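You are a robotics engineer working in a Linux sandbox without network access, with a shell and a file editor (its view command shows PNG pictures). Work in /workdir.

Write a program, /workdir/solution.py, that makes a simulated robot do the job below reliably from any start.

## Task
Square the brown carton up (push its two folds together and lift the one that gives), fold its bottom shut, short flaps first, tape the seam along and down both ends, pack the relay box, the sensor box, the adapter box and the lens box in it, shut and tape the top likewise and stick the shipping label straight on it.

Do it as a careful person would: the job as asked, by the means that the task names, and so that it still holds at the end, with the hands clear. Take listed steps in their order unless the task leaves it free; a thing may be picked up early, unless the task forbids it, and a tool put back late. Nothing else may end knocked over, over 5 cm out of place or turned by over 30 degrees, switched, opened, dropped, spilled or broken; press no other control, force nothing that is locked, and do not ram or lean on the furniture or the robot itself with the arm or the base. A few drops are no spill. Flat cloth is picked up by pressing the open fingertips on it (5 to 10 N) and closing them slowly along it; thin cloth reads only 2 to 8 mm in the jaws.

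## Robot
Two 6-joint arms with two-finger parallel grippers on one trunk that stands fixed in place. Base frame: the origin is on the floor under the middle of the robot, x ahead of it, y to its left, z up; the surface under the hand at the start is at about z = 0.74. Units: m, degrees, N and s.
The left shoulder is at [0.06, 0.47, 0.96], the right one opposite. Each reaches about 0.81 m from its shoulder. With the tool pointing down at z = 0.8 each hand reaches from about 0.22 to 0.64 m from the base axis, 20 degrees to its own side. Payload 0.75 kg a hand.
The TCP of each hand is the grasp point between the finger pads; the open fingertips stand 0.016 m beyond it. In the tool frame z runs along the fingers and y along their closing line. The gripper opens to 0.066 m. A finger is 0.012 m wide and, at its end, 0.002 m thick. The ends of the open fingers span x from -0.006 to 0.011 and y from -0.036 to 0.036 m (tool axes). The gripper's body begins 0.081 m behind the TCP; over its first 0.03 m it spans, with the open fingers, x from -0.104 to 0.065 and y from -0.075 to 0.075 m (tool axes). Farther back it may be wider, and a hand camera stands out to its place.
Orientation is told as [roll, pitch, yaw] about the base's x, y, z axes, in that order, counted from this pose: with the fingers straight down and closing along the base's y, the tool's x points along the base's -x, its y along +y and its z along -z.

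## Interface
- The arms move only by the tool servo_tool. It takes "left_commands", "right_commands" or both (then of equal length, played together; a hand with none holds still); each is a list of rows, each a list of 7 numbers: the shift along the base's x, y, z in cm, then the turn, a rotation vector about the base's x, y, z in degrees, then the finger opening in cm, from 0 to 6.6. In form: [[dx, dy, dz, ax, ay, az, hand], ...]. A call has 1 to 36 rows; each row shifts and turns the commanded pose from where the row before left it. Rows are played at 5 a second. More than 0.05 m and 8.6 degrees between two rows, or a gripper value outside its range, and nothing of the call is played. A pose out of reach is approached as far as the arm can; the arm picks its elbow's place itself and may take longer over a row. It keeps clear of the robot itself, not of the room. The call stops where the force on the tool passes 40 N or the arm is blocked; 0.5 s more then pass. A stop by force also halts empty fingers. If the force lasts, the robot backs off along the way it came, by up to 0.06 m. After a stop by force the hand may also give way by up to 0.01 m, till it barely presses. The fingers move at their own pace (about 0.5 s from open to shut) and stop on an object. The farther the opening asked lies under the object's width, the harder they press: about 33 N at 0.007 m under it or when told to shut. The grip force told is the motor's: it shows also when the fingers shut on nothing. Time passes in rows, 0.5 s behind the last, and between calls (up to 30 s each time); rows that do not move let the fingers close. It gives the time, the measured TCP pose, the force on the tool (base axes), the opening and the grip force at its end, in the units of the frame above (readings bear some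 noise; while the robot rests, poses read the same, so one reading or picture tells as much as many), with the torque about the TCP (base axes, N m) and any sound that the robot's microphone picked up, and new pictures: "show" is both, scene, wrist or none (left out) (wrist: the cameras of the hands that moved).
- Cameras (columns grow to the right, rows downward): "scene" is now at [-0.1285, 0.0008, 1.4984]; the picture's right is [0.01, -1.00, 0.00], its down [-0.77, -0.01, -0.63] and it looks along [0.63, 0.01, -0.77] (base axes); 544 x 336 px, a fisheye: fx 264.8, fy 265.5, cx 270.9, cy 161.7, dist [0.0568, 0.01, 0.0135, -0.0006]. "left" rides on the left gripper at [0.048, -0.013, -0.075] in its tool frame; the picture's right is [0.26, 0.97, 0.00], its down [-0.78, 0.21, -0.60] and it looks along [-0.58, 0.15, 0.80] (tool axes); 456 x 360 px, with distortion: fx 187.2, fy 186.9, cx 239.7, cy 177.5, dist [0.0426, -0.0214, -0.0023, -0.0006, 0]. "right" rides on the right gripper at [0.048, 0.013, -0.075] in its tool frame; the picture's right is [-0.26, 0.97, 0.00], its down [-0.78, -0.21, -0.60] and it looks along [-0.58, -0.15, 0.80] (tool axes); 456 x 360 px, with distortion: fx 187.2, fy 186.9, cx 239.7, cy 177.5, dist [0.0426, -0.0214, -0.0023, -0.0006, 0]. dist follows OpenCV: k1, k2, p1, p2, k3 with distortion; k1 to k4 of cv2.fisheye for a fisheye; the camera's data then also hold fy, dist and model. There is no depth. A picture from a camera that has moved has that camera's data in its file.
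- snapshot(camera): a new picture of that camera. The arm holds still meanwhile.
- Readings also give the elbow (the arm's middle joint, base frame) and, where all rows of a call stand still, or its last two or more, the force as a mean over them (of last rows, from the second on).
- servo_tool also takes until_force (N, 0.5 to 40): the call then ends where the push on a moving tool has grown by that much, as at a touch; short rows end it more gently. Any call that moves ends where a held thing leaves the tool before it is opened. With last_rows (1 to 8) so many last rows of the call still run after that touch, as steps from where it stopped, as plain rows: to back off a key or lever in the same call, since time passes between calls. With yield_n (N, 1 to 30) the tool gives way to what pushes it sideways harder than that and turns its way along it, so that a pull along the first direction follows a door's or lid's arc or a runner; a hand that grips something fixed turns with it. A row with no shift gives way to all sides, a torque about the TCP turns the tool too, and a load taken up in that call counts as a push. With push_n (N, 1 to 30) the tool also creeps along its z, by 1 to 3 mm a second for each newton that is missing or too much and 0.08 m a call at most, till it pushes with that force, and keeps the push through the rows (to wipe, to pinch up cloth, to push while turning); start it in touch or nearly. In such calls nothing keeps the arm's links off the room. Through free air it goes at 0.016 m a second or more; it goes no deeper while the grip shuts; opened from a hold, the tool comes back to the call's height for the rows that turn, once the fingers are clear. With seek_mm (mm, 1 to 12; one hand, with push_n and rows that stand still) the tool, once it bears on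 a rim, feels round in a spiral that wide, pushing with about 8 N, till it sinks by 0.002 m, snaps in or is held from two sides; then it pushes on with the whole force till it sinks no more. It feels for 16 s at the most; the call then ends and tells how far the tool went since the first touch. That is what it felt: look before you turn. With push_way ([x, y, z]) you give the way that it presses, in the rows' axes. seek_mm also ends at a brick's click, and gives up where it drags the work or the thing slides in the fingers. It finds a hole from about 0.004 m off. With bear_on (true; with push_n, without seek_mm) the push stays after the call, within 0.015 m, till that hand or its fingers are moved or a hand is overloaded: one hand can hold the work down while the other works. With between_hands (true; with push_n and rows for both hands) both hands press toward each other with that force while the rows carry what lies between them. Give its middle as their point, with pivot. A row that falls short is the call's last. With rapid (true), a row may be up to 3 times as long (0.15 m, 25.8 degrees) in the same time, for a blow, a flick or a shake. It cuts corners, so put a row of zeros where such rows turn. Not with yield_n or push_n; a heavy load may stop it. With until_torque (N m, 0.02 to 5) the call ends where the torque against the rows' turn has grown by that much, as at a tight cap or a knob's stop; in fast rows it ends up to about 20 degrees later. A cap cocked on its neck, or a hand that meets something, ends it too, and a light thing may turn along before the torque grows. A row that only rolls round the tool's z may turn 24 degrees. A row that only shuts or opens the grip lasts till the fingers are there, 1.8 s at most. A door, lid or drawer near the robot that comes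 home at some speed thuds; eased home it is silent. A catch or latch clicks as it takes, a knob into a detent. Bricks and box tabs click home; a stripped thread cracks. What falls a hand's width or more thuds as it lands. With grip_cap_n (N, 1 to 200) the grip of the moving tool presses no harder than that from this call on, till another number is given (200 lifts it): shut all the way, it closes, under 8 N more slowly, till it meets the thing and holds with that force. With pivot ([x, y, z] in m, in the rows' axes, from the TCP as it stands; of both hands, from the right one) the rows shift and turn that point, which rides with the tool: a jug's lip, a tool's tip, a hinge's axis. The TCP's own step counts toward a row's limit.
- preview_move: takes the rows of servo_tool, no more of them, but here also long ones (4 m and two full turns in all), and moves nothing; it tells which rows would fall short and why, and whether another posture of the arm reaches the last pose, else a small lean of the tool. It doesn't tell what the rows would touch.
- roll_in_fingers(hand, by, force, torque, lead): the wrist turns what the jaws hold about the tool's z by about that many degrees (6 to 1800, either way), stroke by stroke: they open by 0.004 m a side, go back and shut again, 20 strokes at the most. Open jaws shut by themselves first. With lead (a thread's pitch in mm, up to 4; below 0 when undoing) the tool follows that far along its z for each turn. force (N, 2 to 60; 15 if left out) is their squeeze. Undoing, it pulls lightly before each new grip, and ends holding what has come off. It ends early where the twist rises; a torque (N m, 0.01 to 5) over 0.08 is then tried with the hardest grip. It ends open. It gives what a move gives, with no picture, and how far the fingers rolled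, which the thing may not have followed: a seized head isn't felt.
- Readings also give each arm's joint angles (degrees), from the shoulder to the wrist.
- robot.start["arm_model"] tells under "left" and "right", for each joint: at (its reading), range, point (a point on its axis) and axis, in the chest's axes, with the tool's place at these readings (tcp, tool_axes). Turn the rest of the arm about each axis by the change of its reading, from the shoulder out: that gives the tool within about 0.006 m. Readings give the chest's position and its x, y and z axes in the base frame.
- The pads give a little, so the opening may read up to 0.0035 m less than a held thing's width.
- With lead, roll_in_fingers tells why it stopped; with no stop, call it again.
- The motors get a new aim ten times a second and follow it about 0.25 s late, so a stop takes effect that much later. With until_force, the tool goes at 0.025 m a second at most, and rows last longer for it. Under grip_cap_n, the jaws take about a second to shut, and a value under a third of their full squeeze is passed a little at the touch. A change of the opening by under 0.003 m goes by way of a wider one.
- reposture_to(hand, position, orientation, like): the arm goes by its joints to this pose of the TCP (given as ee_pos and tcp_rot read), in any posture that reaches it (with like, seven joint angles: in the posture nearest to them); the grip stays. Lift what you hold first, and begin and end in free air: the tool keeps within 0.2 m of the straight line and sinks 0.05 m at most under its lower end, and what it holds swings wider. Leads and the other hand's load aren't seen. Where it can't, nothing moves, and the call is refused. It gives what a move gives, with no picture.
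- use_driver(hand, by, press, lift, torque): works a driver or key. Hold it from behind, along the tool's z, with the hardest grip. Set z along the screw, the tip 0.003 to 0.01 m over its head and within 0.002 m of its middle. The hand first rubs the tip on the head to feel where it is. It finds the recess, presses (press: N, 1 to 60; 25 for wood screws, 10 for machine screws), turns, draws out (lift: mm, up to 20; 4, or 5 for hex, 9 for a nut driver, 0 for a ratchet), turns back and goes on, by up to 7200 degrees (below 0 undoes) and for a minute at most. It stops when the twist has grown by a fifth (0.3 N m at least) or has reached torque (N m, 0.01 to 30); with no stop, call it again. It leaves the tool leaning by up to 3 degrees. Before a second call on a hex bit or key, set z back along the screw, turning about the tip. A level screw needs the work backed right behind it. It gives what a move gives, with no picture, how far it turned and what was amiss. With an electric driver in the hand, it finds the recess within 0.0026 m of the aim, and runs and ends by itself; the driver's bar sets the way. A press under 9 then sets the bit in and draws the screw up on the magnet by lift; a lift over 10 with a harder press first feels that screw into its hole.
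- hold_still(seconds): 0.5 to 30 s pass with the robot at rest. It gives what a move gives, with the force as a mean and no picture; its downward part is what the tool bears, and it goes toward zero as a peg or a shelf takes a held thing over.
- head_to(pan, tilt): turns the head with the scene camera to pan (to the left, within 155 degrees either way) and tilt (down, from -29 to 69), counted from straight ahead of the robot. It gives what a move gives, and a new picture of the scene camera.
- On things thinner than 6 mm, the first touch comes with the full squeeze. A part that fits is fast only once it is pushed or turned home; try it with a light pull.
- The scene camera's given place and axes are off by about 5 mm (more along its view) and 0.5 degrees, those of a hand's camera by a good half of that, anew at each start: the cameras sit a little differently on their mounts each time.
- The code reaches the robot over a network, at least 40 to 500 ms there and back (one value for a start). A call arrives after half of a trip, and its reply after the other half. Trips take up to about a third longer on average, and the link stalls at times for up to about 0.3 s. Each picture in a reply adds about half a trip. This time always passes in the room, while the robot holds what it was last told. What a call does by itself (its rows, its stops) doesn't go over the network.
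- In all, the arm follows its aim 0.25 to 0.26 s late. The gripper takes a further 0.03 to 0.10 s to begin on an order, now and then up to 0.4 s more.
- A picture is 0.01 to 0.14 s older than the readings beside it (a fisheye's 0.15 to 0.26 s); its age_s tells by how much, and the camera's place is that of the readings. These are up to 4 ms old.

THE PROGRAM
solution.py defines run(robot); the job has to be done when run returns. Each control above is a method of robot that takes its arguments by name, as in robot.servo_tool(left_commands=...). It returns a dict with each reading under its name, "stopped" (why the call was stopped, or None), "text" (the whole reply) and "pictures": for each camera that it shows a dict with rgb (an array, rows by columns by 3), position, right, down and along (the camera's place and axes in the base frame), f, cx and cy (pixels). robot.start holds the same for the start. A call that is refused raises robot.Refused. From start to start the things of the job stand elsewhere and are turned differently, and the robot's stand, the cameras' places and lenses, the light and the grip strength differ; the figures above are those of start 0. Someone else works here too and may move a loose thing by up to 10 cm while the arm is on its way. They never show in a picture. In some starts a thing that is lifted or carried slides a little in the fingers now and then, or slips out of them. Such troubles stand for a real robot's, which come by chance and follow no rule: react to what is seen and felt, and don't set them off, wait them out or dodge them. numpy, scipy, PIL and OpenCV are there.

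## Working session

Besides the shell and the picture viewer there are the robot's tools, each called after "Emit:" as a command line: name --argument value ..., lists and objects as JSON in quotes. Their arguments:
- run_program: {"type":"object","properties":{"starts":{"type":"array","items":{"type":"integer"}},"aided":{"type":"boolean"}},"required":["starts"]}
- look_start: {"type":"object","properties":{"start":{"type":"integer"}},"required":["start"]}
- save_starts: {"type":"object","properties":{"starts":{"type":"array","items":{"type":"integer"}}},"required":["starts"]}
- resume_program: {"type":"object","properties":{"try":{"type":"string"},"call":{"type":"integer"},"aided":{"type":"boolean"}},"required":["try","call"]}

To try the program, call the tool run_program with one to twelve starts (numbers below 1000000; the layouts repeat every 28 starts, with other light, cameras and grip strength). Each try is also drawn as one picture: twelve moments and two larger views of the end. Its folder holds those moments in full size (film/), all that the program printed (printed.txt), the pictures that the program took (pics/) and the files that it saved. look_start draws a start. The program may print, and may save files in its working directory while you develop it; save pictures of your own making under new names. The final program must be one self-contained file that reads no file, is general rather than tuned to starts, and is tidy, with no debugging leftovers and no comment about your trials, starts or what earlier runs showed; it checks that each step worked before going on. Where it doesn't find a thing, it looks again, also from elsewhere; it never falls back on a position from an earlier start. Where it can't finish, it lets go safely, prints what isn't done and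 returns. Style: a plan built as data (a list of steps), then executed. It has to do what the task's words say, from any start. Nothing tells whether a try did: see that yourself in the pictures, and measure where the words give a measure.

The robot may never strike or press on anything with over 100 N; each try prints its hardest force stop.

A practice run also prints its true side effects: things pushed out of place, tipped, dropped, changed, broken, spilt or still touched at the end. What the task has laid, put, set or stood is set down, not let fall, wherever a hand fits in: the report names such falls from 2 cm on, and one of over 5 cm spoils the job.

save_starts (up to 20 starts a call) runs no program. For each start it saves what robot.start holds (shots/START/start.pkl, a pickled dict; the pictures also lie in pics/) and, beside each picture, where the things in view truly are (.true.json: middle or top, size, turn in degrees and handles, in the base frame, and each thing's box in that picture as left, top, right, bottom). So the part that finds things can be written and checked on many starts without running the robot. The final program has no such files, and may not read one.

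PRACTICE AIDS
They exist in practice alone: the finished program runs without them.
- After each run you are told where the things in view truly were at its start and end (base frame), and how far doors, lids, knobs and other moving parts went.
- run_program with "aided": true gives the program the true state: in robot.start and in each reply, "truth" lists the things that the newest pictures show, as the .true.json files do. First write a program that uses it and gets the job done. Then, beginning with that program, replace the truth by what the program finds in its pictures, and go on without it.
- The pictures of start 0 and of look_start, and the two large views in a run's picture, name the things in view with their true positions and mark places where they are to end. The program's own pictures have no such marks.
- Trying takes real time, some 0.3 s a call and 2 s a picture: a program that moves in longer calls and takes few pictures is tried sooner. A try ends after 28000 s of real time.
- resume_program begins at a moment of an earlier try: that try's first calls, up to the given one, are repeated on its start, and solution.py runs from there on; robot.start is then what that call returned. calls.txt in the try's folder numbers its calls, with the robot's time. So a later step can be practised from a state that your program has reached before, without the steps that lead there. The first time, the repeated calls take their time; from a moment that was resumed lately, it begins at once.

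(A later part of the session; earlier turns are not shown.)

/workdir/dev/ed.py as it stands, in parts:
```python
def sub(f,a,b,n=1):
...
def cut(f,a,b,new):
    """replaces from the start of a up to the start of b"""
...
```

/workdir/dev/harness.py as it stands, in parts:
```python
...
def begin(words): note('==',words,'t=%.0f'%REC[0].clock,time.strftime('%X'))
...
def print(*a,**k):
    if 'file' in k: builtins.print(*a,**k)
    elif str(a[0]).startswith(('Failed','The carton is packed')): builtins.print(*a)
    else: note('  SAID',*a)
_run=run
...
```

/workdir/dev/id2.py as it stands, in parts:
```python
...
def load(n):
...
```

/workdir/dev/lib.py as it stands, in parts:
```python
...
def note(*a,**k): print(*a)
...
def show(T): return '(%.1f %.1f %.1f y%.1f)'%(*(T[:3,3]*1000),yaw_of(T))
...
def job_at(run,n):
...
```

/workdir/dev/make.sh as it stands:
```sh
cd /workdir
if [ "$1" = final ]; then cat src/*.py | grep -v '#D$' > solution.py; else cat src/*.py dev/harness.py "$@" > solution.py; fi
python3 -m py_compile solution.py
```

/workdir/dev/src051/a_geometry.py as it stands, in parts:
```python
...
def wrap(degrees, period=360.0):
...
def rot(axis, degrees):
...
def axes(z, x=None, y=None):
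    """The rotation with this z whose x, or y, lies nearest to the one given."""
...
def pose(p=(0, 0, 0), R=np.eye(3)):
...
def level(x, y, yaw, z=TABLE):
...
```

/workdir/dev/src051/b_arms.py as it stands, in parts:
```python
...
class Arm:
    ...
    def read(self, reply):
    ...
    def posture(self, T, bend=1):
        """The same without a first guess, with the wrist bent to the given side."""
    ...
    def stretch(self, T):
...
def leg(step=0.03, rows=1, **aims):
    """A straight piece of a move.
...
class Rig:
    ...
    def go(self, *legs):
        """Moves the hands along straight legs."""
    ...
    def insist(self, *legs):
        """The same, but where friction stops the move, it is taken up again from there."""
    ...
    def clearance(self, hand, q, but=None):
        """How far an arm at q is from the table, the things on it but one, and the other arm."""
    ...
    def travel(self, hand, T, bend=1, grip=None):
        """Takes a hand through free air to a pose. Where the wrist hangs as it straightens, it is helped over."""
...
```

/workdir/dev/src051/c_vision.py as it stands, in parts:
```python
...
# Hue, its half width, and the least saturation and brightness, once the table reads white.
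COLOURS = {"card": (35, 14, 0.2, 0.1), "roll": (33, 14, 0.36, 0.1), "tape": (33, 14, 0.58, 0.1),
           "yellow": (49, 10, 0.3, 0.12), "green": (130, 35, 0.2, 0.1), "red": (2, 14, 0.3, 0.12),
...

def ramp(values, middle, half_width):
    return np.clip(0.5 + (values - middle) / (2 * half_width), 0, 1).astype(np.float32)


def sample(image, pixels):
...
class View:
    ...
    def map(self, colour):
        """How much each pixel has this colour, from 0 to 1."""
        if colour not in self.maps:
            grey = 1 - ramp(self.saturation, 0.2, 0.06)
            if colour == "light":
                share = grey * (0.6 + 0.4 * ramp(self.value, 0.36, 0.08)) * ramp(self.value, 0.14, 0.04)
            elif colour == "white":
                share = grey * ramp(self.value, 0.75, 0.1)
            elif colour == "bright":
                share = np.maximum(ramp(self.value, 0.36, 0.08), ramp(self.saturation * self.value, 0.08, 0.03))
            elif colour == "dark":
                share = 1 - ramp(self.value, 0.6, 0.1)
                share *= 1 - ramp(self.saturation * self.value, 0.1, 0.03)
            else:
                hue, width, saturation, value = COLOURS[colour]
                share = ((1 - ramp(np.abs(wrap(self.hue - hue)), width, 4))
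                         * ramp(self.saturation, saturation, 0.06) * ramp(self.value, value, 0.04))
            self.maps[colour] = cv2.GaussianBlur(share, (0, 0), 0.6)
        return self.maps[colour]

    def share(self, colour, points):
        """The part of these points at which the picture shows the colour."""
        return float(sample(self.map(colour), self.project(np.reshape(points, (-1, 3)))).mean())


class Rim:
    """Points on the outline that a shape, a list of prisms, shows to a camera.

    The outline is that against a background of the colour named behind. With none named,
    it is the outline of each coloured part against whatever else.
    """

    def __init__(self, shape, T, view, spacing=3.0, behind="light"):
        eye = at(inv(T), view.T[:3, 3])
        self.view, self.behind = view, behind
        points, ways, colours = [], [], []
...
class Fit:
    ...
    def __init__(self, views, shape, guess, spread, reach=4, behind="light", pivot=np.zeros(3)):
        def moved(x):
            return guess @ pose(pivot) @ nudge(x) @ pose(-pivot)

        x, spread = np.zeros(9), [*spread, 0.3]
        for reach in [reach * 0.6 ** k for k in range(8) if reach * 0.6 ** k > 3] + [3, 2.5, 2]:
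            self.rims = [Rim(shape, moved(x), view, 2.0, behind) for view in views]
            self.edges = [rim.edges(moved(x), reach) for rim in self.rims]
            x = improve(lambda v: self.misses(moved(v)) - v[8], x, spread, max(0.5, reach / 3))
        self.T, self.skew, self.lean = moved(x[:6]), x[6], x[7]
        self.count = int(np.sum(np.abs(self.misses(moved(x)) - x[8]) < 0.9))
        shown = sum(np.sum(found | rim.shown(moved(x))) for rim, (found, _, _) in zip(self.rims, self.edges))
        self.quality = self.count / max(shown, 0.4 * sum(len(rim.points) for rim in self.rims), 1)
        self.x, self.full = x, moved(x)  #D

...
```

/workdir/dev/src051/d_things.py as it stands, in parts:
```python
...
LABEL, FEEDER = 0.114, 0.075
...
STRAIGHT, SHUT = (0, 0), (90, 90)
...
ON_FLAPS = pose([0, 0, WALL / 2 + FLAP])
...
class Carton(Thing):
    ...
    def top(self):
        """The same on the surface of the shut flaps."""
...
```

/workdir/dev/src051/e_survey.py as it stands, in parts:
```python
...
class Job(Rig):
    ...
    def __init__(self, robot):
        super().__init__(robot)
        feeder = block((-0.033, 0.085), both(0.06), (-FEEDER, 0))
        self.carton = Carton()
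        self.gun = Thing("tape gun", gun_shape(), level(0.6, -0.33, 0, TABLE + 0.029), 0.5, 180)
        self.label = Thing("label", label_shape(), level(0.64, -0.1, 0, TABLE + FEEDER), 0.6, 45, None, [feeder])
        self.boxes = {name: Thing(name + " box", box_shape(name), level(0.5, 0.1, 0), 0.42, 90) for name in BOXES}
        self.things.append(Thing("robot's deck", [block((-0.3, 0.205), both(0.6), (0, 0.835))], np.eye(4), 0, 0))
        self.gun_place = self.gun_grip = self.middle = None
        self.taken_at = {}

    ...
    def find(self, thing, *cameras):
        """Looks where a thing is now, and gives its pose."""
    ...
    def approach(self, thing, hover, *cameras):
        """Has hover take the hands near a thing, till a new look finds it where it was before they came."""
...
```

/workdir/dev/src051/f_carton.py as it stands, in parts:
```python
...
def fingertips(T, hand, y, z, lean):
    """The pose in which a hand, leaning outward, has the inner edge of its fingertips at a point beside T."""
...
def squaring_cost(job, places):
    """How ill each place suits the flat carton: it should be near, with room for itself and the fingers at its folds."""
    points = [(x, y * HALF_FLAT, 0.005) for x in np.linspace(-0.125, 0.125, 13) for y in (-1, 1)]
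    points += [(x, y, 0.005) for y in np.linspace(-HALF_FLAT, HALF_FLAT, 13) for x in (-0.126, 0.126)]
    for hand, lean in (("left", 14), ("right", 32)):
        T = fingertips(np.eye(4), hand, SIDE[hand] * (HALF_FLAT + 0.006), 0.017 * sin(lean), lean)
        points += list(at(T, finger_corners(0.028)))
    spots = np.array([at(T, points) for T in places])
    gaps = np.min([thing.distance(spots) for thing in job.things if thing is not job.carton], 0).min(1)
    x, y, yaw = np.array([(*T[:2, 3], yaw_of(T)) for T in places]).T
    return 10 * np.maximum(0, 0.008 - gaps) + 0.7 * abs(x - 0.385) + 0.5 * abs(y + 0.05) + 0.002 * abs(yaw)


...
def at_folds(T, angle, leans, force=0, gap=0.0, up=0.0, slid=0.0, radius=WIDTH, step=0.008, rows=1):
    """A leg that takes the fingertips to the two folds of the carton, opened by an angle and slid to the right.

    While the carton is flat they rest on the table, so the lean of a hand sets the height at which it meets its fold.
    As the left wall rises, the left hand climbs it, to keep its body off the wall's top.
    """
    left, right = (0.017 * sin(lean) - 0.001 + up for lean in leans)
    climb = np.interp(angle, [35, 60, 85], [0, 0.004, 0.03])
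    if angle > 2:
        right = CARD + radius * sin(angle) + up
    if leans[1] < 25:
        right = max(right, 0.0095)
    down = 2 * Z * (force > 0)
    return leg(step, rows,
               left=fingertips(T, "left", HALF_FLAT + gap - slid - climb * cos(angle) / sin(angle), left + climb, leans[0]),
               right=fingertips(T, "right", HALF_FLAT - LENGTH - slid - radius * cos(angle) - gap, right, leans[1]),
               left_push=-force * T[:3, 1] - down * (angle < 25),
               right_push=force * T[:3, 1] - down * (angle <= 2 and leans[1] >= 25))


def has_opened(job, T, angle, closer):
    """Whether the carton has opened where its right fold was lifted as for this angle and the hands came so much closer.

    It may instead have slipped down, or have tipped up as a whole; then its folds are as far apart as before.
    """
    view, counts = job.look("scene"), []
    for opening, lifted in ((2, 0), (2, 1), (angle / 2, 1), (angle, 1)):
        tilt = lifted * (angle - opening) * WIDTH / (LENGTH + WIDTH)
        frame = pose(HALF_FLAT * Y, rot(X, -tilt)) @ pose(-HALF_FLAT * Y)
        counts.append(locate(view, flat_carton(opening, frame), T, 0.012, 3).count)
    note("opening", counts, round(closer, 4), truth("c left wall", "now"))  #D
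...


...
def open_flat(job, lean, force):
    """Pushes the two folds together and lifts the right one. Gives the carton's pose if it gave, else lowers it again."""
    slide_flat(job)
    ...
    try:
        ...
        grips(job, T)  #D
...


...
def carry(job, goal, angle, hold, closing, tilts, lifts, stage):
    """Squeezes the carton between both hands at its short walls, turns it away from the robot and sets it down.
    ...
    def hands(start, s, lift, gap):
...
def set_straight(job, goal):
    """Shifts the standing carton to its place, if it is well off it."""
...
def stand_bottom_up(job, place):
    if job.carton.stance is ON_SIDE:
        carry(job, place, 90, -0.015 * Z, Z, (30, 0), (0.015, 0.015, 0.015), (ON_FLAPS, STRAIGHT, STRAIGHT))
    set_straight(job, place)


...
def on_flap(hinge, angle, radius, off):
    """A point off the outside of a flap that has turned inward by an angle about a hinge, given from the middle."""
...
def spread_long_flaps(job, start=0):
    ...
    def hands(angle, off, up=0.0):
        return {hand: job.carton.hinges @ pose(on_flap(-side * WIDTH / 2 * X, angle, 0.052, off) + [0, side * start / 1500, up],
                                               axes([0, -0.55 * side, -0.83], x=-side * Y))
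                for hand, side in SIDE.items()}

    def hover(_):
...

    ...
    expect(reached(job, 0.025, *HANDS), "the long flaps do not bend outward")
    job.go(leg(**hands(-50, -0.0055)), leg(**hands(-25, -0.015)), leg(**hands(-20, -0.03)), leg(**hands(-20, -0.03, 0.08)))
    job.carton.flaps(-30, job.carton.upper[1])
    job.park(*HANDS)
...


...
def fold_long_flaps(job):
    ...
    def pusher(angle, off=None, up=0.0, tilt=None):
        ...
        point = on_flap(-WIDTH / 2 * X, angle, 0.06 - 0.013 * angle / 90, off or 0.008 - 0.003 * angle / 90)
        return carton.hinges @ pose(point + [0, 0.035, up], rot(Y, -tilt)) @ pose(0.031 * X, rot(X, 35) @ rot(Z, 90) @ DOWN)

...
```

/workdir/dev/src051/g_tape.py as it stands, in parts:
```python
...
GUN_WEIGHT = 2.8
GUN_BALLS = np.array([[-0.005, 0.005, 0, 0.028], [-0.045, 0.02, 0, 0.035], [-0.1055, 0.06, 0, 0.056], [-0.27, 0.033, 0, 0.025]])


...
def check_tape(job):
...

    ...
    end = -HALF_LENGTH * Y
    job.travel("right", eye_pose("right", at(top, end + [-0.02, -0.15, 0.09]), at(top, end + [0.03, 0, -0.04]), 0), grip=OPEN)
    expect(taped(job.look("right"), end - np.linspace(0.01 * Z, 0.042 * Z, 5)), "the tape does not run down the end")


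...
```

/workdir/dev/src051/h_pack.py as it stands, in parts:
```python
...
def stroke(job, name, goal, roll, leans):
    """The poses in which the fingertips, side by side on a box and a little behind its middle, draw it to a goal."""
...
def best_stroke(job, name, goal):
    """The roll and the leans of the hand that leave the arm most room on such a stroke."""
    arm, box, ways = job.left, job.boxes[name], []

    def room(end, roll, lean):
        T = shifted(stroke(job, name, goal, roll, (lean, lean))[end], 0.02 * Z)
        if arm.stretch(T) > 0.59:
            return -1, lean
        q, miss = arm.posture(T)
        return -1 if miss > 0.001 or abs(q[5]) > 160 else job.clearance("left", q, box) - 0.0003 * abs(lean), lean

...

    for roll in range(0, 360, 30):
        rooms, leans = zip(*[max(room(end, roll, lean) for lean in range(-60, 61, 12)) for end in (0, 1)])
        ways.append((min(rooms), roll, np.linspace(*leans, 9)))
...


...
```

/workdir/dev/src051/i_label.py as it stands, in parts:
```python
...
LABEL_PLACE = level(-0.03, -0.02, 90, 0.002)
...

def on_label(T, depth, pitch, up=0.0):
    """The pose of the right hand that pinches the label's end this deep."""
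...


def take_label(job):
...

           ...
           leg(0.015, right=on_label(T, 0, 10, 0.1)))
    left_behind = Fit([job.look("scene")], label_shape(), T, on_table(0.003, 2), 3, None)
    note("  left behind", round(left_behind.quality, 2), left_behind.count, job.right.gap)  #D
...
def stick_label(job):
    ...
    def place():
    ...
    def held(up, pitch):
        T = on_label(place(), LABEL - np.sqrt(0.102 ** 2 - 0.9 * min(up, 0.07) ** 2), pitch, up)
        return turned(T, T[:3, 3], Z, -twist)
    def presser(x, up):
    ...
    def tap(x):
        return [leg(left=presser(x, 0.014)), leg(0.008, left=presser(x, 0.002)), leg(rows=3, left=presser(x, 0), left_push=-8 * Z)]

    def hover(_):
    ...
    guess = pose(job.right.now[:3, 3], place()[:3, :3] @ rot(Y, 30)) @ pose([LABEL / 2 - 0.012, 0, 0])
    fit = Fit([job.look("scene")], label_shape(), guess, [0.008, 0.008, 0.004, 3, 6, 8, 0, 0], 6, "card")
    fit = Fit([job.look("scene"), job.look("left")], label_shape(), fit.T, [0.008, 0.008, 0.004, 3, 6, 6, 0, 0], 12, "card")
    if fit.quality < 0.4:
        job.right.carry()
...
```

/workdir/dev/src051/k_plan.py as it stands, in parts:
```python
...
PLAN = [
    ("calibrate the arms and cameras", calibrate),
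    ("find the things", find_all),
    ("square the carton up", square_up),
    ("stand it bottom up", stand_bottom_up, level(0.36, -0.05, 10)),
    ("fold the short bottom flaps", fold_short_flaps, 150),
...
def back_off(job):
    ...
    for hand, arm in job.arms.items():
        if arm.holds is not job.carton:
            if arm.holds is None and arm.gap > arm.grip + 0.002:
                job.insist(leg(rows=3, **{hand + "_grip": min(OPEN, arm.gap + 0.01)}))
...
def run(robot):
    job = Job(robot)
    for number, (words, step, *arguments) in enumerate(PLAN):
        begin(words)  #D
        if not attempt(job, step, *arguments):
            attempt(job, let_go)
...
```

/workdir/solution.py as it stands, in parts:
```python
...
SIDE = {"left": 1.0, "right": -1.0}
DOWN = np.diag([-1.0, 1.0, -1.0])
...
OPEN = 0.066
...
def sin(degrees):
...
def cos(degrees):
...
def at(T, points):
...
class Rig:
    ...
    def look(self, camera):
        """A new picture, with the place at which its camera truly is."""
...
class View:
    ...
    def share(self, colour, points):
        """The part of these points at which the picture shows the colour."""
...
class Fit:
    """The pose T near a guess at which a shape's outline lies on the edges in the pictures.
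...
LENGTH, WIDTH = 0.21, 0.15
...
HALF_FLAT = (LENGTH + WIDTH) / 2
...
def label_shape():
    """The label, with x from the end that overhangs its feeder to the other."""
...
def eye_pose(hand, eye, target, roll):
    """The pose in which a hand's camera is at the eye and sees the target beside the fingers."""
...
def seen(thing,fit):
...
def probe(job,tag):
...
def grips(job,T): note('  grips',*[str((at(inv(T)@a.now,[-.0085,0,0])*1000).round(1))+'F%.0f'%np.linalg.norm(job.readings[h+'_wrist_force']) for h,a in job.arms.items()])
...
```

```bash
cd /workdir
cat > /tmp/e.py <<'E'
exec(open('/workdir/dev/ed.py').read())
f='src/h_pack.py'
sub(f,"for lean in range(-60, 61, 12)","for lean in range(-40, 41, 8)")
sub(f,'''    """The roll and the leans of the hand that leave the arm most room on such a stroke."""
''','''    """The roll and the leans of the hand that leave the arm most room on such a stroke.

    The pads bear only up to a lean of 45 degrees.
    """
''')
sub(f,"if arm.stretch(T) > 0.59:\n            return -1, lean\n        q, miss = arm.posture(T)\n        return -1 if miss > 0.001 or abs(q[5]) > 160 else job.clearance(\"left\", q, box) - 0.0003 * abs(lean), lean",
"if arm.stretch(T) > 0.6:\n            return -1, lean\n        q, miss = arm.posture(T)\n        if miss > 0.001 or abs(q[5]) > 160:\n            return -1, lean\n        strain = 0.0002 * abs(lean) + max(0, arm.stretch(T) - 0.575)\n        return min(0.04, job.clearance(\"left\", q, box)) - strain, lean")
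f='src/f_carton.py'
sub(f,"(ON_FLAPS, STRAIGHT, STRAIGHT))\n    set_straight(job, place)","(ON_FLAPS, STRAIGHT, STRAIGHT))\n    job.find(job.carton)")
f='src/i_label.py'
cut(f,'def on_label','    left_behind =','''def on_label(T, turn, depth, pitch, up=0.0):
    """The pose of the right hand that comes from this far to the right and pinches the label's end this deep."""
    return T @ pose([depth - LABEL / 2, 0, up], rot(Y, pitch) @ rot(Z, turn) @ axes(X, x=-Y))


def way_to_label(job):
    """The turn and the pitch of the hand: as level as the things beside the label allow."""
    def room(way):
        poses = [on_label(job.label.T, way[0], depth, way[1]) for depth in (-0.02, 0.012)]
        postures = [job.right.posture(T, -1) for T in poses]
        return min(0.01, *[job.clearance("right", q, job.label) - 10 * miss for q, miss in postures])

    ways = [(turn, pitch) for pitch in (15, 20, 25) for turn in (20, 12, 5, 28, -3)]
    note("  label way", max(ways, key=room), round(room(max(ways, key=room)), 3))  #D
    return max(ways, key=room)


def take_label(job):
    """Pinches the end of the label and peels it off."""
    def hover(T):
        job.travel("right", on_label(T, way_to_label(job)[0], -0.06, 25, 0.085), -1, 0.03)

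    job.right.carry()
    job.find(job.label)
    T = job.approach(job.label, hover)
    turn, pitch = way_to_label(job)
    job.label_turn = turn
    job.go(leg(right=on_label(T, turn, -0.025, pitch, 0.025)), leg(right=on_label(T, turn, -0.02, pitch)),
           leg(0.01, right=on_label(T, turn, 0.012, pitch, -0.002)))
    with contextlib.suppress(Stopped):
        job.go(leg(rows=4, right_grip=0))
    job.insist(leg(0.005, right=on_label(T, turn, 0.01, pitch - 5, 0.02)), leg(0.015, right=on_label(T, turn, 0, 10, 0.1)))
''')
sub(f,"T = on_label(place(), LABEL -","T = on_label(place(), job.label_turn, LABEL -")
sub('src/e_survey.py',"self.gun_place = self.gun_grip = self.middle = None","self.gun_place = self.gun_grip = self.middle = self.label_turn = None")
f='src/k_plan.py'
sub(f,"        if arm.holds is not job.carton:\n","        if arm.holds is not job.carton and arm.now[2, 3] < 1.02:\n")
E
python3 /tmp/e.py; cat > /tmp/a.py <<'E'
exec(open('/workdir/dev/lib.py').read())
job=job_at('051_start30',434);A=job.right;job.carton.T=level(.336,.09,20)
for s in range(18):
    T=json.load(open(glob.glob(f'/workdir/shots/{s}/pics/*scene.true.json')[0]));T=T if isinstance(T,list) else T.get('things',T);T={t['name']:t for t in T}
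    if 'shipping label' not in T or 'red tape gun' not in T: print(s,list(T)[:0]);continue
    t=T['shipping label'];job.label.T=level(*t['centre'][:2],wrap(t['yaw']+90,180),.815)
    g=T['red tape gun'];job.gun.T=level(*g['centre'][:2],g['yaw'],.769)@pose([.1415,-.0495,0])
    print(s,show(job.label.T),show(job.gun.T),end=' ');w=way_to_label(job);print('     ',A.posture(on_label(job.label.T,w[0],.012,w[1]),-1)[0].round())
for turn in (28,20,12,5,-3):
    P=job.carton.top@LABEL_PLACE
    print(turn,[(A.posture(on_label(P,turn,.012,p,u),-1)[0].round(),round(A.posture(on_label(P,turn,.012,p,u),-1)[1],4)) for p,u in((12,.1),(22,.006))])
E
python3 /tmp/a.py
```

```text
0 (624.0 -143.0 815.0 y13.0) (574.9 -342.4 769.0 y6.0)   label way (5, 15) 0.01
      [  38.   45.  104.   27.  -47. -103.]
1 (631.0 -110.0 815.0 y10.0) (560.6 -350.5 769.0 y4.0)   label way (20, 15) 0.01
      [ 36.  47.  99.   7. -43. -89.]
2 (651.0 -126.0 815.0 y18.0) (561.9 -339.0 769.0 y3.0)   label way (-3, 15) 0.01
      [  39.   49.   94.   35.  -43. -112.]
3 (630.0 -112.0 815.0 y11.0) (626.5 -325.8 769.0 y9.0)   label way (20, 15) 0.01
      [ 35.  47. 100.   5. -43. -87.]
4 (659.0 -119.0 815.0 y20.0) (598.5 -328.8 769.0 y9.0)   label way (-3, 15) 0.01
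      [  38.   50.   92.   32.  -41. -111.]
5 (672.0 -107.0 815.0 y-15.0) (607.1 -337.5 769.0 y2.0)   label way (28, 15) 0.01
      [  42.   56.   81.   45.  -40. -113.]
6 (609.0 -105.0 815.0 y14.0) (617.3 -342.0 769.0 y1.0)   label way (20, 15) 0.01
      [ 36.  46. 104.   1. -46. -85.]
7 (626.0 -57.0 815.0 y-3.0) (679.0 -309.4 769.0 y13.0)   label way (28, 25) 0.006
      [  44.   49.   87.   34.  -28. -102.]
8 (610.0 -66.0 815.0 y5.0) (599.5 -340.9 769.0 y7.0)   label way (20, 15) 0.01
      [  45.   49.   94.   28.  -42. -101.]
9 (619.0 -110.0 815.0 y21.0) (645.6 -328.5 769.0 y4.0)   label way (12, 15) 0.01
      [ 34.  46. 103.   1. -44. -87.]
10 (675.0 -144.0 815.0 y1.0) (586.3 -339.0 769.0 y1.0)   label way (12, 15) 0.01
      [  37.   51.   90.   37.  -41. -110.]
11 (604.0 -97.0 815.0 y-17.0) (670.3 -323.0 769.0 y5.0)   label way (28, 25) 0.001
      [  48.   47.   91.   59.  -38. -115.]
12 (654.0 -202.0 815.0 y7.0) (640.6 -426.5 769.0 y4.0)   label way (20, 15) 0.01
      [ 25.  45. 106.  -4. -47. -83.]
13 (621.0 -70.0 815.0 y-14.0) (611.9 -332.0 769.0 y3.0)   label way (28, 25) 0.001
      [  48.   50.   84.   59.  -34. -119.]
14 (638.0 -61.0 815.0 y22.0) (610.6 -349.5 769.0 y4.0)   label way (20, 15) 0.01
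      [ 34.  51.  91. -14. -38. -76.]
15 (619.0 -68.0 815.0 y17.0) (672.0 -320.3 769.0 y8.0)   label way (20, 15) 0.01
      [ 37.  49.  96.  -1. -41. -84.]
16 (650.0 -138.0 815.0 y-3.0) (604.3 -350.0 769.0 y5.0)   label way (20, 15) 0.01
      [  38.   49.   95.   30.  -43. -102.]
17 (635.0 -115.0 815.0 y0.0) (604.3 -350.0 769.0 y5.0)   label way (20, 15) 0.01
      [  40.   49.   96.   28.  -44. -101.]
28 [(array([  39.,   52.,   61., -103.,  -95.,  -18.]), np.float64(0.0)), (array([  40.,   59.,   59., -112.,  -89.,  -19.]), np.float64(0.0))]
20 [(array([  39.,   45.,   73., -101.,  -86.,  -24.]), np.float64(0.0)), (array([  40.,   52.,   71., -108.,  -80.,  -25.]), np.float64(0.0))]
12 [(array([ 39.,  40.,  83., -96., -78., -29.]), np.float64(0.0)), (array([  40.,   47.,   82., -103.,  -71.,  -31.]), np.float64(0.0))]
5 [(array([ 40.,  36.,  91., -91., -71., -34.]), np.float64(0.0)), (array([ 41.,  43.,  90., -97., -64., -37.]), np.float64(0.0))]
-3 [(array([ 41.,  31.,  99., -84., -64., -40.]), np.float64(0.0)), (array([ 42.,  39.,  98., -87., -57., -44.]), np.float64(0.0))]
```

```bash
cd /workdir; grep -H 'pitch [0-9]' runs/05[01]_*/log.txt | sed 's/np.float64//g' | cut -c6-120; grep -H 'left behind' runs/051*/log.txt | cut -c6-100; awk 'length>120 && !/#D$/{print FILENAME": "FNR": "length}' src/*.py
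```

```text
050_start10/log.txt:#410   pitch 35 [(0.006), (0.007), (0.007), (0.006), 0.012]
050_start11/log.txt:#476   pitch 30 [(-0.026), (-0.012), (0.001), 0.012, 0.012]
050_start13/log.txt:#439   pitch 30 [(-0.026), (-0.012), (0.001), 0.012, 0.012]
050_start14/log.txt:#400   pitch 15 [0.012, 0.012, 0.012, 0.012, 0.012]
050_start15/log.txt:#415   pitch 15 [0.012, 0.012, 0.012, 0.012, 0.012]
050_start18/log.txt:#447   pitch 15 [0.012, 0.012, 0.012, 0.012, 0.012]
050_start19/log.txt:#399   pitch 15 [0.012, 0.012, 0.012, 0.012, 0.012]
050_start4/log.txt:#410   pitch 35 [(-0.024), (-0.016), (-0.006), (0.005), 0.012]
050_start5/log.txt:#404   pitch 30 [(-0.006), (-0.003), (0.003), 0.012, 0.012]
050_start6/log.txt:#400   pitch 15 [0.012, 0.012, 0.012, 0.012, 0.012]
050_start8/log.txt:#403   pitch 30 [(0.009), (0.01), (0.012), 0.012, 0.012]
051_start11/log.txt:#417   pitch 30 [(-0.026), (-0.012), (0.001), 0.012, 0.012]
051_start20/log.txt:#430   pitch 15 [0.012, 0.012, 0.012, 0.012, 0.012]
051_start30/log.txt:#434   pitch 35 [(-0.027), (-0.016), (-0.006), (0.005), 0.012]
051_start30/log.txt:#441   pitch 35 [(-0.027), (-0.016), (-0.006), (0.005), 0.012]
051_start30/log.txt:#448   pitch 35 [(-0.027), (-0.016), (-0.006), (0.005), 0.012]
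051_start31/log.txt:#423   pitch 15 [0.012, 0.012, 0.012, 0.012, 0.012]
051_start42/log.txt:#442   pitch 15 [0.012, 0.012, 0.012, 0.012, 0.012]
051_start11/log.txt:#419   left behind 0.0 0 0.0001
051_start20/log.txt:#432   left behind 0.0 0 0.0004
051_start31/log.txt:#425   left behind 0.0 0 0.0
051_start42/log.txt:#444   left behind 0.0 0 0.0
src/f_carton.py: 15: 121
src/f_carton.py: 63: 124
src/f_carton.py: 70: 121
src/f_carton.py: 93: 122
src/f_carton.py: 269: 128
src/f_carton.py: 281: 123
src/f_carton.py: 344: 124
src/g_tape.py: 4: 128
src/g_tape.py: 187: 126
src/i_label.py: 51: 123
src/i_label.py: 73: 131
src/i_label.py: 86: 124
```

```bash
cd /workdir; cat > /tmp/e.py <<'E'
exec(open('/workdir/dev/ed.py').read())
f='src/i_label.py'
sub(f,"for pitch in (15, 20, 25) for","for pitch in (15, 20, 25, 30) for")
sub(f,"    job.insist(leg(0.005, right=on_label(T, turn, 0.01, pitch - 5, 0.02)), leg(0.015,","    job.insist(leg(0.005, right=on_label(T, turn, 0.01, pitch - 5, 0.02)),\n               leg(0.015,")
sub(f,"leg(0.008, left=presser(x, 0.002)), leg(rows=3,","leg(0.008, left=presser(x, 0.002)),\n                leg(rows=3,")
sub(f,'''    fit = Fit([job.look("scene")], label_shape(), guess, [0.008, 0.008, 0.004, 3, 6, 8, 0, 0], 6, "card")
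    fit = Fit([job.look("scene"), job.look("left")], label_shape(), fit.T, [0.008, 0.008, 0.004, 3, 6, 6, 0, 0], 12, "card")
''','''    views, spread = [job.look("scene"), job.look("left")], [0.008, 0.008, 0.004, 3, 6, 7, 0, 0]
    fit = Fit(views, label_shape(), Fit(views[:1], label_shape(), guess, spread, 6, "card").T, spread, 12, "card")
''')
f='src/f_carton.py'
sub(f,'"""How ill each place suits the flat carton: it should be near, with room for itself and the fingers at its folds."""','"""How ill each place suits the flat carton: it should be near, with room for it and for the fingers."""')
sub(f,'''    return leg(step, rows,
               left=fingertips(T, "left", HALF_FLAT + gap - slid - climb * cos(angle) / sin(angle), left + climb, leans[0]),
''','''    inward = slid + climb * cos(angle) / sin(angle)
    return leg(step, rows, left=fingertips(T, "left", HALF_FLAT + gap - inward, left + climb, leans[0]),
''')
sub(f,'"""Whether the carton has opened where its right fold was lifted as for this angle and the hands came so much closer.','"""Whether the carton has opened, after its right fold was lifted for this angle and the hands came closer.')
sub(f,'"""Pushes the two folds together and lifts the right one. Gives the carton\'s pose if it gave, else lowers it again."""','"""Pushes the two folds together and lifts the right one. Gives the carton\'s pose if it gave, else lowers it."""')
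sub(f,'''        return {hand: job.carton.hinges @ pose(on_flap(-side * WIDTH / 2 * X, angle, 0.052, off) + [0, side * start / 1500, up],
                                               axes([0, -0.55 * side, -0.83], x=-side * Y))
                for hand, side in SIDE.items()}
''','''        return {hand: job.carton.hinges @ pose([0, side * start / 1500, up])
                @ pose(on_flap(-side * WIDTH / 2 * X, angle, 0.052, off), axes([0, -0.55 * side, -0.83], x=-side * Y))
                for hand, side in SIDE.items()}
''')
sub(f,"    job.go(leg(**hands(-50, -0.0055)), leg(**hands(-25, -0.015)), leg(**hands(-20, -0.03)), leg(**hands(-20, -0.03, 0.08)))","    job.go(leg(**hands(-50, -0.0055)), leg(**hands(-25, -0.015)), leg(**hands(-20, -0.03)),\n           leg(**hands(-20, -0.03, 0.08)))")
sub(f,"        return carton.hinges @ pose(point + [0, 0.035, up], rot(Y, -tilt)) @ pose(0.031 * X, rot(X, 35) @ rot(Z, 90) @ DOWN)","        hand = pose(0.031 * X, rot(X, 35) @ rot(Z, 90) @ DOWN)\n        return carton.hinges @ pose(point + [0, 0.035, up], rot(Y, -tilt)) @ hand")
f='src/g_tape.py'
sub(f,"[-0.1055, 0.06, 0, 0.056], [-0.27,","[-0.1055, 0.06, 0, 0.056],\n                      [-0.27,")
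sub(f,'''    job.travel("right", eye_pose("right", at(top, end + [-0.02, -0.15, 0.09]), at(top, end + [0.03, 0, -0.04]), 0), grip=OPEN)
''','''    eye, target = at(top, end + [[-0.02, -0.15, 0.09], [0.03, 0, -0.04]])
    job.travel("right", eye_pose("right", eye, target, 0), grip=OPEN)
''')
E
python3 /tmp/e.py; sh dev/make.sh final; awk 'length>120{print FNR": "$0}' solution.py; python3 - <<'E'
import re,ast
s=open('/workdir/solution.py').read();t=ast.parse(s)
names=set()
for n in ast.walk(t):
    if isinstance(n,(ast.FunctionDef,ast.ClassDef)): names.add(n.name)
    if isinstance(n,ast.Name) and isinstance(n.ctx,ast.Store): names.add(n.id)
    if isinstance(n,ast.Attribute) and isinstance(n.ctx,ast.Store): names.add(n.attr)
    if isinstance(n,ast.arg): names.add(n.arg)
print([n for n in names if len(re.findall(r'\b'+n+r'\b',s))<2])
for w in ('"tape"','"dark"','"white"','"bright"','.share(','.skew','.lean','note(','show(','truth','.full','seen(','grips(','probe('): print(w,s.count(w))
E
python3 -m pyflakes solution.py 2>&1 | head; python3 -m pycodestyle --max-line-length=120 solution.py 2>&1 | head; grep -n -B3 '^# -----' solution.py | head -70
```

```text
['words']
"tape" 1
"dark" 1
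"white" 2
"bright" 2
.share( 0
.skew 1
.lean 2
note( 0
show( 0
truth 0
.full 2
seen( 0
grips( 0
probe( 0
python3.13: No module named pyflakes
python3.13: No module named pycodestyle
37-        raise Trouble(otherwise)
38-
39-
40:# ---------------------------------------------------------------- geometry
--
162-    return -half, half
163-
164-
165:# ---------------------------------------------------------------- the arms
--
485-            self.travel(hand, pose([0.30, 0.34 * side - 0.04, 1.04], rot(X, -25 * side) @ rot(Z, -45 * side) @ DOWN))
486-
487-
488:# ---------------------------------------------------------------- pictures
--
728-    return max((Fit([view], shape, T, spread, reach, behind) for T in guesses), key=lambda fit: fit.quality)
729-
730-
731:# ---------------------------------------------------------------- the things
--
836-        return self.hinges @ pose([0, 0, CARD / 2])
837-
838-
839:# ---------------------------------------------------------------- finding things
--
976-        job.find(thing)
977-
978-
979:# ---------------------------------------------------------------- squaring and turning the carton
--
1220-    set_straight(job, place)
1221-
1222-
1223:# ---------------------------------------------------------------- the flaps
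--
1340-    job.find(carton)
1341-
1342-
1343:# ---------------------------------------------------------------- the tape gun
--
1566-    expect(near(start(), goal, 0.03, 12), "the carton did not turn")
1567-
1568-
1569:# ---------------------------------------------------------------- packing
--
1770-    job.things.remove(job.boxes[name])
1771-
1772-
1773:# ---------------------------------------------------------------- the label
--
1878-    expect(fit.quality > 0.6 and abs(yaw_of(inv(place) @ fit.T)) < 6, "the label does not lie straight on the carton")
1879-
1880-
1881:# ---------------------------------------------------------------- the job
```

```bash
cd /workdir; cat > /tmp/e.py <<'E'
exec(open('/workdir/dev/ed.py').read())
f='src/c_vision.py'
cut(f,'COLOURS = ','\n\n\ndef ramp','''COLOURS = {"card": (35, 14, 0.2, 0.1), "roll": (33, 14, 0.36, 0.1), "yellow": (49, 10, 0.3, 0.12),
           "green": (130, 35, 0.2, 0.1), "red": (2, 14, 0.3, 0.12), "blue": (228, 25, 0.25, 0.1)}''')
cut(f,'            elif colour == "dark"','            else:\n                hue','')
cut(f,'\n    def share(self','\n\nclass Rim','')
sub(f,"self.T, self.skew, self.lean = moved(x[:6]), x[6], x[7]","self.T, self.lean = moved(x[:6]), x[7]")
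f='src/k_plan.py'
sub(f,'''    for number, (words, step, *arguments) in enumerate(PLAN):
        begin(words)  #D''','''    for number, (words, step, *arguments) in enumerate(PLAN):
        begin(words)  #D
        print(f"Step {number + 1}: {words}.")''')
sub('dev/harness.py',"    else: note('  SAID',*a)","    elif not str(a[0]).startswith('Step'): note('  SAID',*a)")
E
python3 /tmp/e.py; sh dev/make.sh; cat dev/dry.py | head -60; (python3 dev/dry.py 0 | tail -8 & python3 dev/dry.py 11 | tail -8; wait)
```

```text
"""dry run of solution.py with a perfect robot and no vision"""
import os,sys,pickle,json,numpy as np
D='/tmp/dry%d'%os.getpid();os.makedirs(D,exist_ok=True);os.chdir(D)
G={};exec(compile(open('/workdir/solution.py').read(),'/workdir/solution.py','exec'),G);globals().update(G)
ST=(sys.argv[1:] or [22])[0]
NOISE=float((sys.argv[2:] or [0])[0]);RNG=np.random.default_rng(int(ST));RIG=[];_i=Rig.__init__
def init(s,r): RIG.append(s);_i(s,r)
Rig.__init__=init
TR={}
for c in('scene','left','right'):
    for t in json.load(open(f'/workdir/shots/{ST}/pics/000_{c}.true.json'))['things']: TR.setdefault(t['name'],t)
def find(s,thing,*c):
    if thing not in s.things:
        t=TR.get({'tape gun':'red tape gun','label':'shipping label','carton':'brown carton'}.get(thing.name,thing.name))
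        if t:
            T=level(*t['centre'][:2],t['yaw']+90*(thing.name in('label','carton')),thing.T[2,3])
            thing.T=T@pose({'carton':[0,-.075,0],'tape gun':[.1415,-.0495,0]}.get(thing.name,[0,0,0]))
        s.things.append(thing)
    elif thing.name=='carton' and thing.stance is None and len(s.things)>1: pl=[level(x,y,0) for x in(.36,.385) for y in np.arange(-.16,0,.004)];thing.T=pl[np.argmin(squaring_cost(s,pl))]
    elif thing.name=='carton' and NOISE: thing.T=thing.T@level(*RNG.uniform(-1,1,3)*[.012,.012,5]*NOISE,0)
    return thing.T
Job.find=find;Job.approach=lambda s,t,h,*c:(h(t.T),t.T)[1]
G['adjust']=lambda *a:1
G['expect']=lambda ok,w: ok or ('reach' in w and note('EXPECT',w))
G['check_gun']=lambda job:0;G['inner_edge']=lambda a,T:[0,0,1];G['has_gun']=lambda j:j.right.holds is j.gun;G['sample']=lambda im,p:np.zeros(len(p));G['tape_seen']=G['flaps_seen']=G['seen']=G['in_hand']=G['packed']=lambda *a:0;G['has_box']=lambda j,n:j.left.holds is j.boxes[n];G['has_opened']=lambda *a:1
class FF:
    def __init__(s,v,sh,T,*a,**k): s.T=T;s.quality=1;s.count=1;s.lean=0
G['Fit']=G['locate']=FF
Rig.heard=lambda s,w:True
class Fake:
    Refused=KeyError
    def __init__(s): s.start=pickle.load(open('/workdir/shots/%s/start.pkl'%ST,'rb'));s.t=0
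    def __getattr__(s,name):
        def call(**kw):
            s.t+=.8+.2*len(kw.get('left_commands') or kw.get('right_commands') or [])+kw.get('seconds',0)
            r=dict(stopped=None,text='',pictures=s.start['pictures'],clock=s.t)
            for h,A in RIG[0].arms.items():
                q=A.aim-A.offset;T=A.fk(q)@pose(-TIP)
                r[h+'_ee_pos']=T[:3,3];r[h+'_tcp_rot']=Rotation.from_matrix(T[:3,:3]@DOWN).as_euler('xyz',degrees=True);r[h+'_joint angles']=np.insert(q,2,0);r[h+'_finger_gap']=A.grip
            return r
        return call
class V: share=lambda *a:0;saturation=0;project=lambda s,p:p
Rig.look=lambda s,c:V()
try: G['run'](Fake())
finally: sys.stdout.write(''.join(l for l in open('log.txt') if not any(k in l for k in(' wall ',' tape [',' press ',' middle ','grips'))))
#251   label way (20, 30) 0.01
#254   left behind 1 1 0
#254 == stick the label on t=806 21:18:06
#257 label (304.3 83.5 896.0 y107.0) 1 twist 0.0 None None
#262 == look at the label t=833 21:18:06
#263 label on (0.0 0.0 0.0 y0.0) 1
#263 == clear the hands t=838 21:18:06
#264 END t=839 21:18:06
#251   label way (5, 15) 0.01
#254   left behind 1 1 0
#254 == stick the label on t=799 21:18:06
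#257 label (304.3 83.5 896.0 y107.0) 1 twist 0.0 None None
#262 == look at the label t=824 21:18:07
#263 label on (0.0 0.0 0.0 y0.0) 1
#263 == clear the hands t=829 21:18:07
#264 END t=831 21:18:07/workdir/solution.py:368: UserWarning: Gimbal lock detected. Setting third angle to zero since it is not possible to uniquely determine all angles.
  reply = self.take(self.robot.servo_tool(**commands))
/workdir/solution.py:368: UserWarning: Gimbal lock detected. Setting third angle to zero since it is not possible to uniquely determine all angles.
  reply = self.take(self.robot.servo_tool(**commands))
```

```bash
cd /workdir; cp -r src dev/src054
```

```text
(no output)
```

Emit:
run_program --starts '[56,57,58,59,60,63,64,65,67,69,72,73]' --aided true

```text
start 56: the program ran to its end; ended at 1045 s after 425 calls; force stops 0; side effects: none; picture: runs/054_start56/film.png
truly, at the start (base frame, m): brown carton middle [0.381, 0.029, 0.742], turned -77.0 degrees; relay box middle [0.463, 0.218, 0.755], turned 30.0 degrees; brown carton inside top [0.338, 0.019, 0.818], turned -77.0 degrees; sensor box middle [0.338, 0.2, 0.756], turned 4.0 degrees; adapter box middle [0.638, 0.064, 0.757], turned -84.0 degrees; lens box middle [0.594, 0.232, 0.762], turned -28.0 degrees; shipping label middle [0.624, -0.143, 0.815], turned -77.0 degrees; brown carton left wall middle [0.375, 0.058, 0.748], turned to 2.0 degrees (shut 90.0, open 0.0); brown carton left top flap middle [0.458, 0.076, 0.748], turned to 0.0 degrees (shut 90.0, open 0.0); brown carton left bottom flap middle [0.292, 0.04, 0.748], turned to 0.0 degrees (shut 90.0, open 0.0); brown carton front top flap middle [0.468, 0.048, 0.742], turned to 0.0 degrees (shut 90.0, open 0.0);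 brown carton front bottom flap middle [0.294, 0.009, 0.742], turned to 0.0 degrees (shut 90.0, open 0.0); brown carton back bottom flap middle [0.327, -0.137, 0.751], turned to 0.0 degrees (shut 90.0, open 0.0); brown carton back wall middle [0.414, -0.118, 0.751], turned to 178.0 degrees (shut 90.0, open 0.0); brown carton back top flap middle [0.5, -0.098, 0.751], turned to 0.0 degrees (shut 90.0, open 0.0); red tape gun middle [0.429, -0.308, 0.769], turned 6.0 degrees
truly, at the end (base frame, m): brown carton middle [0.397, 0.11, 0.792], turned -70.0 degrees; shipping label middle [0.303, 0.06, 0.845], turned 19.0 degrees; brown carton right top flap middle [0.349, 0.023, 0.839], turned to 90.0 degrees (shut 90.0, open 0.0); brown carton right wall middle [0.36, -0.014, 0.792], turned to 92.2 degrees (shut 90.0, open 0.0); brown carton back top flap middle [0.287, 0.077, 0.843], turned to 90.3 degrees (shut 90.0, open 0.0); brown carton front top flap middle [0.361, 0.097, 0.843], turned to 90.3 degrees (shut 90.0, open 0.0); brown carton back wall middle [0.251, 0.064, 0.792], turned to 87.8 degrees (shut 90.0, open 0.0); brown carton left top flap middle [0.299, 0.151, 0.839], turned to 90.0 degrees (shut 90.0, open 0.0); brown carton left wall middle [0.288, 0.188, 0.792], turned to 92.2 degrees (shut 90.0, open 0.0); red tape gun middle [0.429, -0.308, 0.769], turned 5.0 degrees; label feeder middle [0.649, -0.137, 0.777], turned -77.0 degrees
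truly, parts that move: brown carton left wall turns from 90 (shut) to 0 (open) degrees: 2 at the start, 2 to 135 on the way, 92.2 at the end; brown carton left top flap turns from 90 (shut) to 0 (open) degrees: 0 at the start, 0 to 118 on the way, 90 at the end; brown carton left bottom flap turns from 90 (shut) to 0 (open) degrees: 0 at the start, 0 to 141.5 on the way, 89.7 at the end; brown carton front top flap turns from 90 (shut) to 0 (open) degrees: 0 at the start, -64.1 to 90.3 on the way, 90.3 at the end; brown carton front bottom flap turns from 90 (shut) to 0 (open) degrees: 0 at the start, 0 to 90.3 on the way, 90 at the end; brown carton back bottom flap turns from 90 (shut) to 0 (open) degrees: 0 at the start, 0 to 90.3 on the way, 90 at the end; brown carton back wall turns from 90 (shut) to 0 (open) degrees: 178 at the start, 45 to 178 on the way, 87.8 at the end; brown carton back top flap turns from 90 (shut) to 0 (open) degrees: 0 at the start, -61.8 to 90.3 on the way, 90.3 at the end
The carton is packed, taped and labelled.

start 57: the program ran to its end; ended at 489 s after 213 calls; force stops 0; side effects: none; picture: runs/054_start57/film.png
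truly, at the start (base frame, m): brown carton middle [0.417, 0.009, 0.742], turned -88.0 degrees; relay box middle [0.459, 0.214, 0.755], turned 2.0 degrees; brown carton inside top [0.373, 0.007, 0.818], turned -88.0 degrees; sensor box middle [0.342, 0.193, 0.756], turned -12.0 degrees; adapter box middle [0.65, 0.117, 0.757], turned -81.0 degrees; lens box middle [0.608, 0.206, 0.762], turned -7.0 degrees; shipping label middle [0.631, -0.11, 0.815], turned -80.0 degrees; brown carton back bottom flap middle [0.333, -0.144, 0.751], turned to 0.0 degrees (shut 90.0, open 0.0); brown carton front bottom flap middle [0.328, 0.006, 0.742], turned to 0.0 degrees (shut 90.0, open 0.0); brown carton left bottom flap middle [0.331, 0.036, 0.748], turned to 0.0 degrees (shut 90.0, open 0.0); brown carton back wall middle [0.422, -0.141, 0.751], turned to 178.0 degrees (shut 90.0, open 0.0); brown carton left wall middle [0.416, 0.039, 0.748], turned to 2.0 degrees (shut 90.0, open 0.0); brown carton back top flap middle [0.511, -0.138, 0.751], turned to 0.0 degrees (shut 90.0, open 0.0); brown carton front top flap middle [0.506, 0.012, 0.742], turned to 0.0 degrees (shut 90.0, open 0.0); brown carton left top flap middle [0.501, 0.042, 0.748], turned to 0.0 degrees (shut 90.0, open 0.0); red tape gun middle [0.416, -0.311, 0.769], turned 4.0 degrees
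truly, at the end (base frame, m): brown carton middle [0.289, -0.059, 0.866], turned -77.0 degrees; relay box middle [0.459, 0.214, 0.755], turned 2.0 degrees; brown carton inside top [0.363, -0.041, 0.911], turned -77.0 degrees; sensor box middle [0.342, 0.193, 0.756], turned -12.0 degrees; adapter box middle [0.65, 0.117, 0.757], turned -81.0 degrees; lens box middle [0.608, 0.206, 0.762], turned -7.0 degrees; shipping label middle [0.631, -0.11, 0.815], turned -80.0 degrees; brown carton right bottom flap middle [0.377, -0.105, 0.913], turned to 90.0 degrees (shut 90.0, open 0.0); brown carton right wall middle [0.388, -0.142, 0.866], turned to 92.4 degrees (shut 90.0, open 0.0); brown carton left wall middle [0.338, 0.066, 0.866], turned to 92.4 degrees (shut 90.0, open 0.0); brown carton left bottom flap middle [0.348, 0.029, 0.913], turned to 90.0 degrees (shut 90.0, open 0.0); brown carton back bottom flap middle [0.399, -0.026, 0.917], turned to 90.3 degrees (shut 90.0, open 0.0); brown carton front bottom flap middle [0.326, -0.05, 0.917], turned to 90.3 degrees (shut 90.0, open 0.0); red tape gun middle [0.414, -0.314, 0.769], turned 4.0 degrees; brown carton back wall middle [0.437, -0.017, 0.866], turned to 87.6 degrees (shut 90.0, open 0.0); brown carton right top flap middle [0.387, -0.142, 0.782], turned to -0.0 degrees (shut 90.0, open 0.0)
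truly, parts that move: brown carton back bottom flap turns from 90 (shut) to 0 (open) degrees: 0 at the start, 0 to 90.3 on the way, 90.3 at the end; brown carton front bottom flap turns from 90 (shut) to 0 (open) degrees: 0 at the start, 0 to 90.3 on the way, 90.3 at the end; brown carton left bottom flap turns from 90 (shut) to 0 (open) degrees: 0 at the start, 0 to 137.9 on the way, 90 at the end; brown carton back wall turns from 90 (shut) to 0 (open) degrees: 178 at the start, 45 to 178 on the way, 87.6 at the end; brown carton left wall turns from 90 (shut) to 0 (open) degrees: 2 at the start, 2 to 135 on the way, 92.4 at the end; brown carton back top flap turns from 90 (shut) to 0 (open) degrees: 0 at the start, -0.9 to 1.5 on the way, 1.5 at the end; brown carton front top flap turns from 90 (shut) to 0 (open) degrees: 0 at the start, 0 to 4.4 on the way, 0.1 at the end; brown carton left top flap turns from 90 (shut) to 0 (open) degrees: 0 at the start, 0 to 0 on the way, -0 at the end
Failed: tape the bottom seam from one end

start 58: the program ran to its end; ended at 1059 s after 430 calls; force stops 0; side effects: none; picture: runs/054_start58/film.png
truly, at the start (base frame, m): brown carton middle [0.378, 0.049, 0.742], turned -89.0 degrees; relay box middle [0.495, 0.196, 0.755], turned 2.0 degrees; brown carton inside top [0.333, 0.049, 0.818], turned -89.0 degrees; sensor box middle [0.336, 0.225, 0.756], turned 10.0 degrees; adapter box middle [0.61, 0.071, 0.757], turned -99.0 degrees; lens box middle [0.643, 0.176, 0.762], turned 2.0 degrees; shipping label middle [0.651, -0.126, 0.815], turned -72.0 degrees; brown carton back wall middle [0.379, -0.101, 0.751], turned to 178.0 degrees (shut 90.0, open 0.0); brown carton left wall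 middle [0.377, 0.079, 0.748], turned to 2.0 degrees (shut 90.0, open 0.0); brown carton back bottom flap middle [0.29, -0.102, 0.751], turned to 0.0 degrees (shut 90.0, open 0.0); brown carton left top flap middle [0.462, 0.08, 0.748], turned to 0.0 degrees (shut 90.0, open 0.0); brown carton back top flap middle [0.468, -0.1, 0.751], turned to 0.0 degrees (shut 90.0, open 0.0); brown carton left bottom flap middle [0.292, 0.078, 0.748], turned to 0.0 degrees (shut 90.0, open 0.0); brown carton front bottom flap middle [0.289, 0.048, 0.742], turned to 0.0 degrees (shut 90.0, open 0.0); brown carton front top flap middle [0.466, 0.05, 0.742], turned to 0.0 degrees (shut 90.0, open 0.0); red tape gun middle [0.418, -0.297, 0.769], turned 3.0 degrees
truly, at the end (base frame, m): brown carton middle [0.405, 0.115, 0.792], turned -70.0 degrees; shipping label middle [0.314, 0.063, 0.845], turned 20.0 degrees; brown carton right top flap middle [0.358, 0.026, 0.839], turned to 90.0 degrees (shut 90.0, open 0.0); brown carton right wall middle [0.37, -0.01, 0.792], turned to 91.8 degrees (shut 90.0, open 0.0); brown carton back top flap middle [0.296, 0.079, 0.843], turned to 90.3 degrees (shut 90.0, open 0.0); brown carton front top flap middle [0.37, 0.101, 0.843], turned to 90.2 degrees (shut 90.0, open 0.0); brown carton back wall middle [0.26, 0.066, 0.792], turned to 88.2 degrees (shut 90.0, open 0.0); brown carton left top flap middle [0.307, 0.154, 0.839], turned to 90.0 degrees (shut 90.0, open 0.0); red tape gun middle [0.417, -0.296, 0.769], turned 3.0 degrees; brown carton left wall middle [0.295, 0.19, 0.792], turned to 91.8 degrees (shut 90.0, open 0.0); label feeder middle [0.676, -0.118, 0.777], turned -72.0 degrees
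truly, parts that move: brown carton back wall turns from 90 (shut) to 0 (open) degrees: 178 at the start, 45 to 178 on the way, 88.2 at the end; brown carton left wall turns from 90 (shut) to 0 (open) degrees: 2 at the start, 2 to 135 on the way, 91.8 at the end; brown carton back bottom flap turns from 90 (shut) to 0 (open) degrees: 0 at the start, 0 to 90.3 on the way, 90 at the end; brown carton left top flap turns from 90 (shut) to 0 (open) degrees: 0 at the start, 0 to 117.4 on the way, 90 at the end; brown carton back top flap turns from 90 (shut) to 0 (open) degrees: 0 at the start, -61 to 90.3 on the way, 90.3 at the end; brown carton left bottom flap turns from 90 (shut) to 0 (open) degrees: 0 at the start, 0 to 139.7 on the way, 89.7 at the end; brown carton front bottom flap turns from 90 (shut) to 0 (open) degrees: 0 at the start, 0 to 90.3 on the way, 90 at the end; brown carton front top flap turns from 90 (shut) to 0 (open) degrees: 0 at the start, -65.1 to 90.3 on the way, 90.2 at the end
The carton is packed, taped and labelled.

start 59: the program ran to its end; ended at 1013 s after 416 calls; force stops 0; side effects: none; picture: runs/054_start59/film.png
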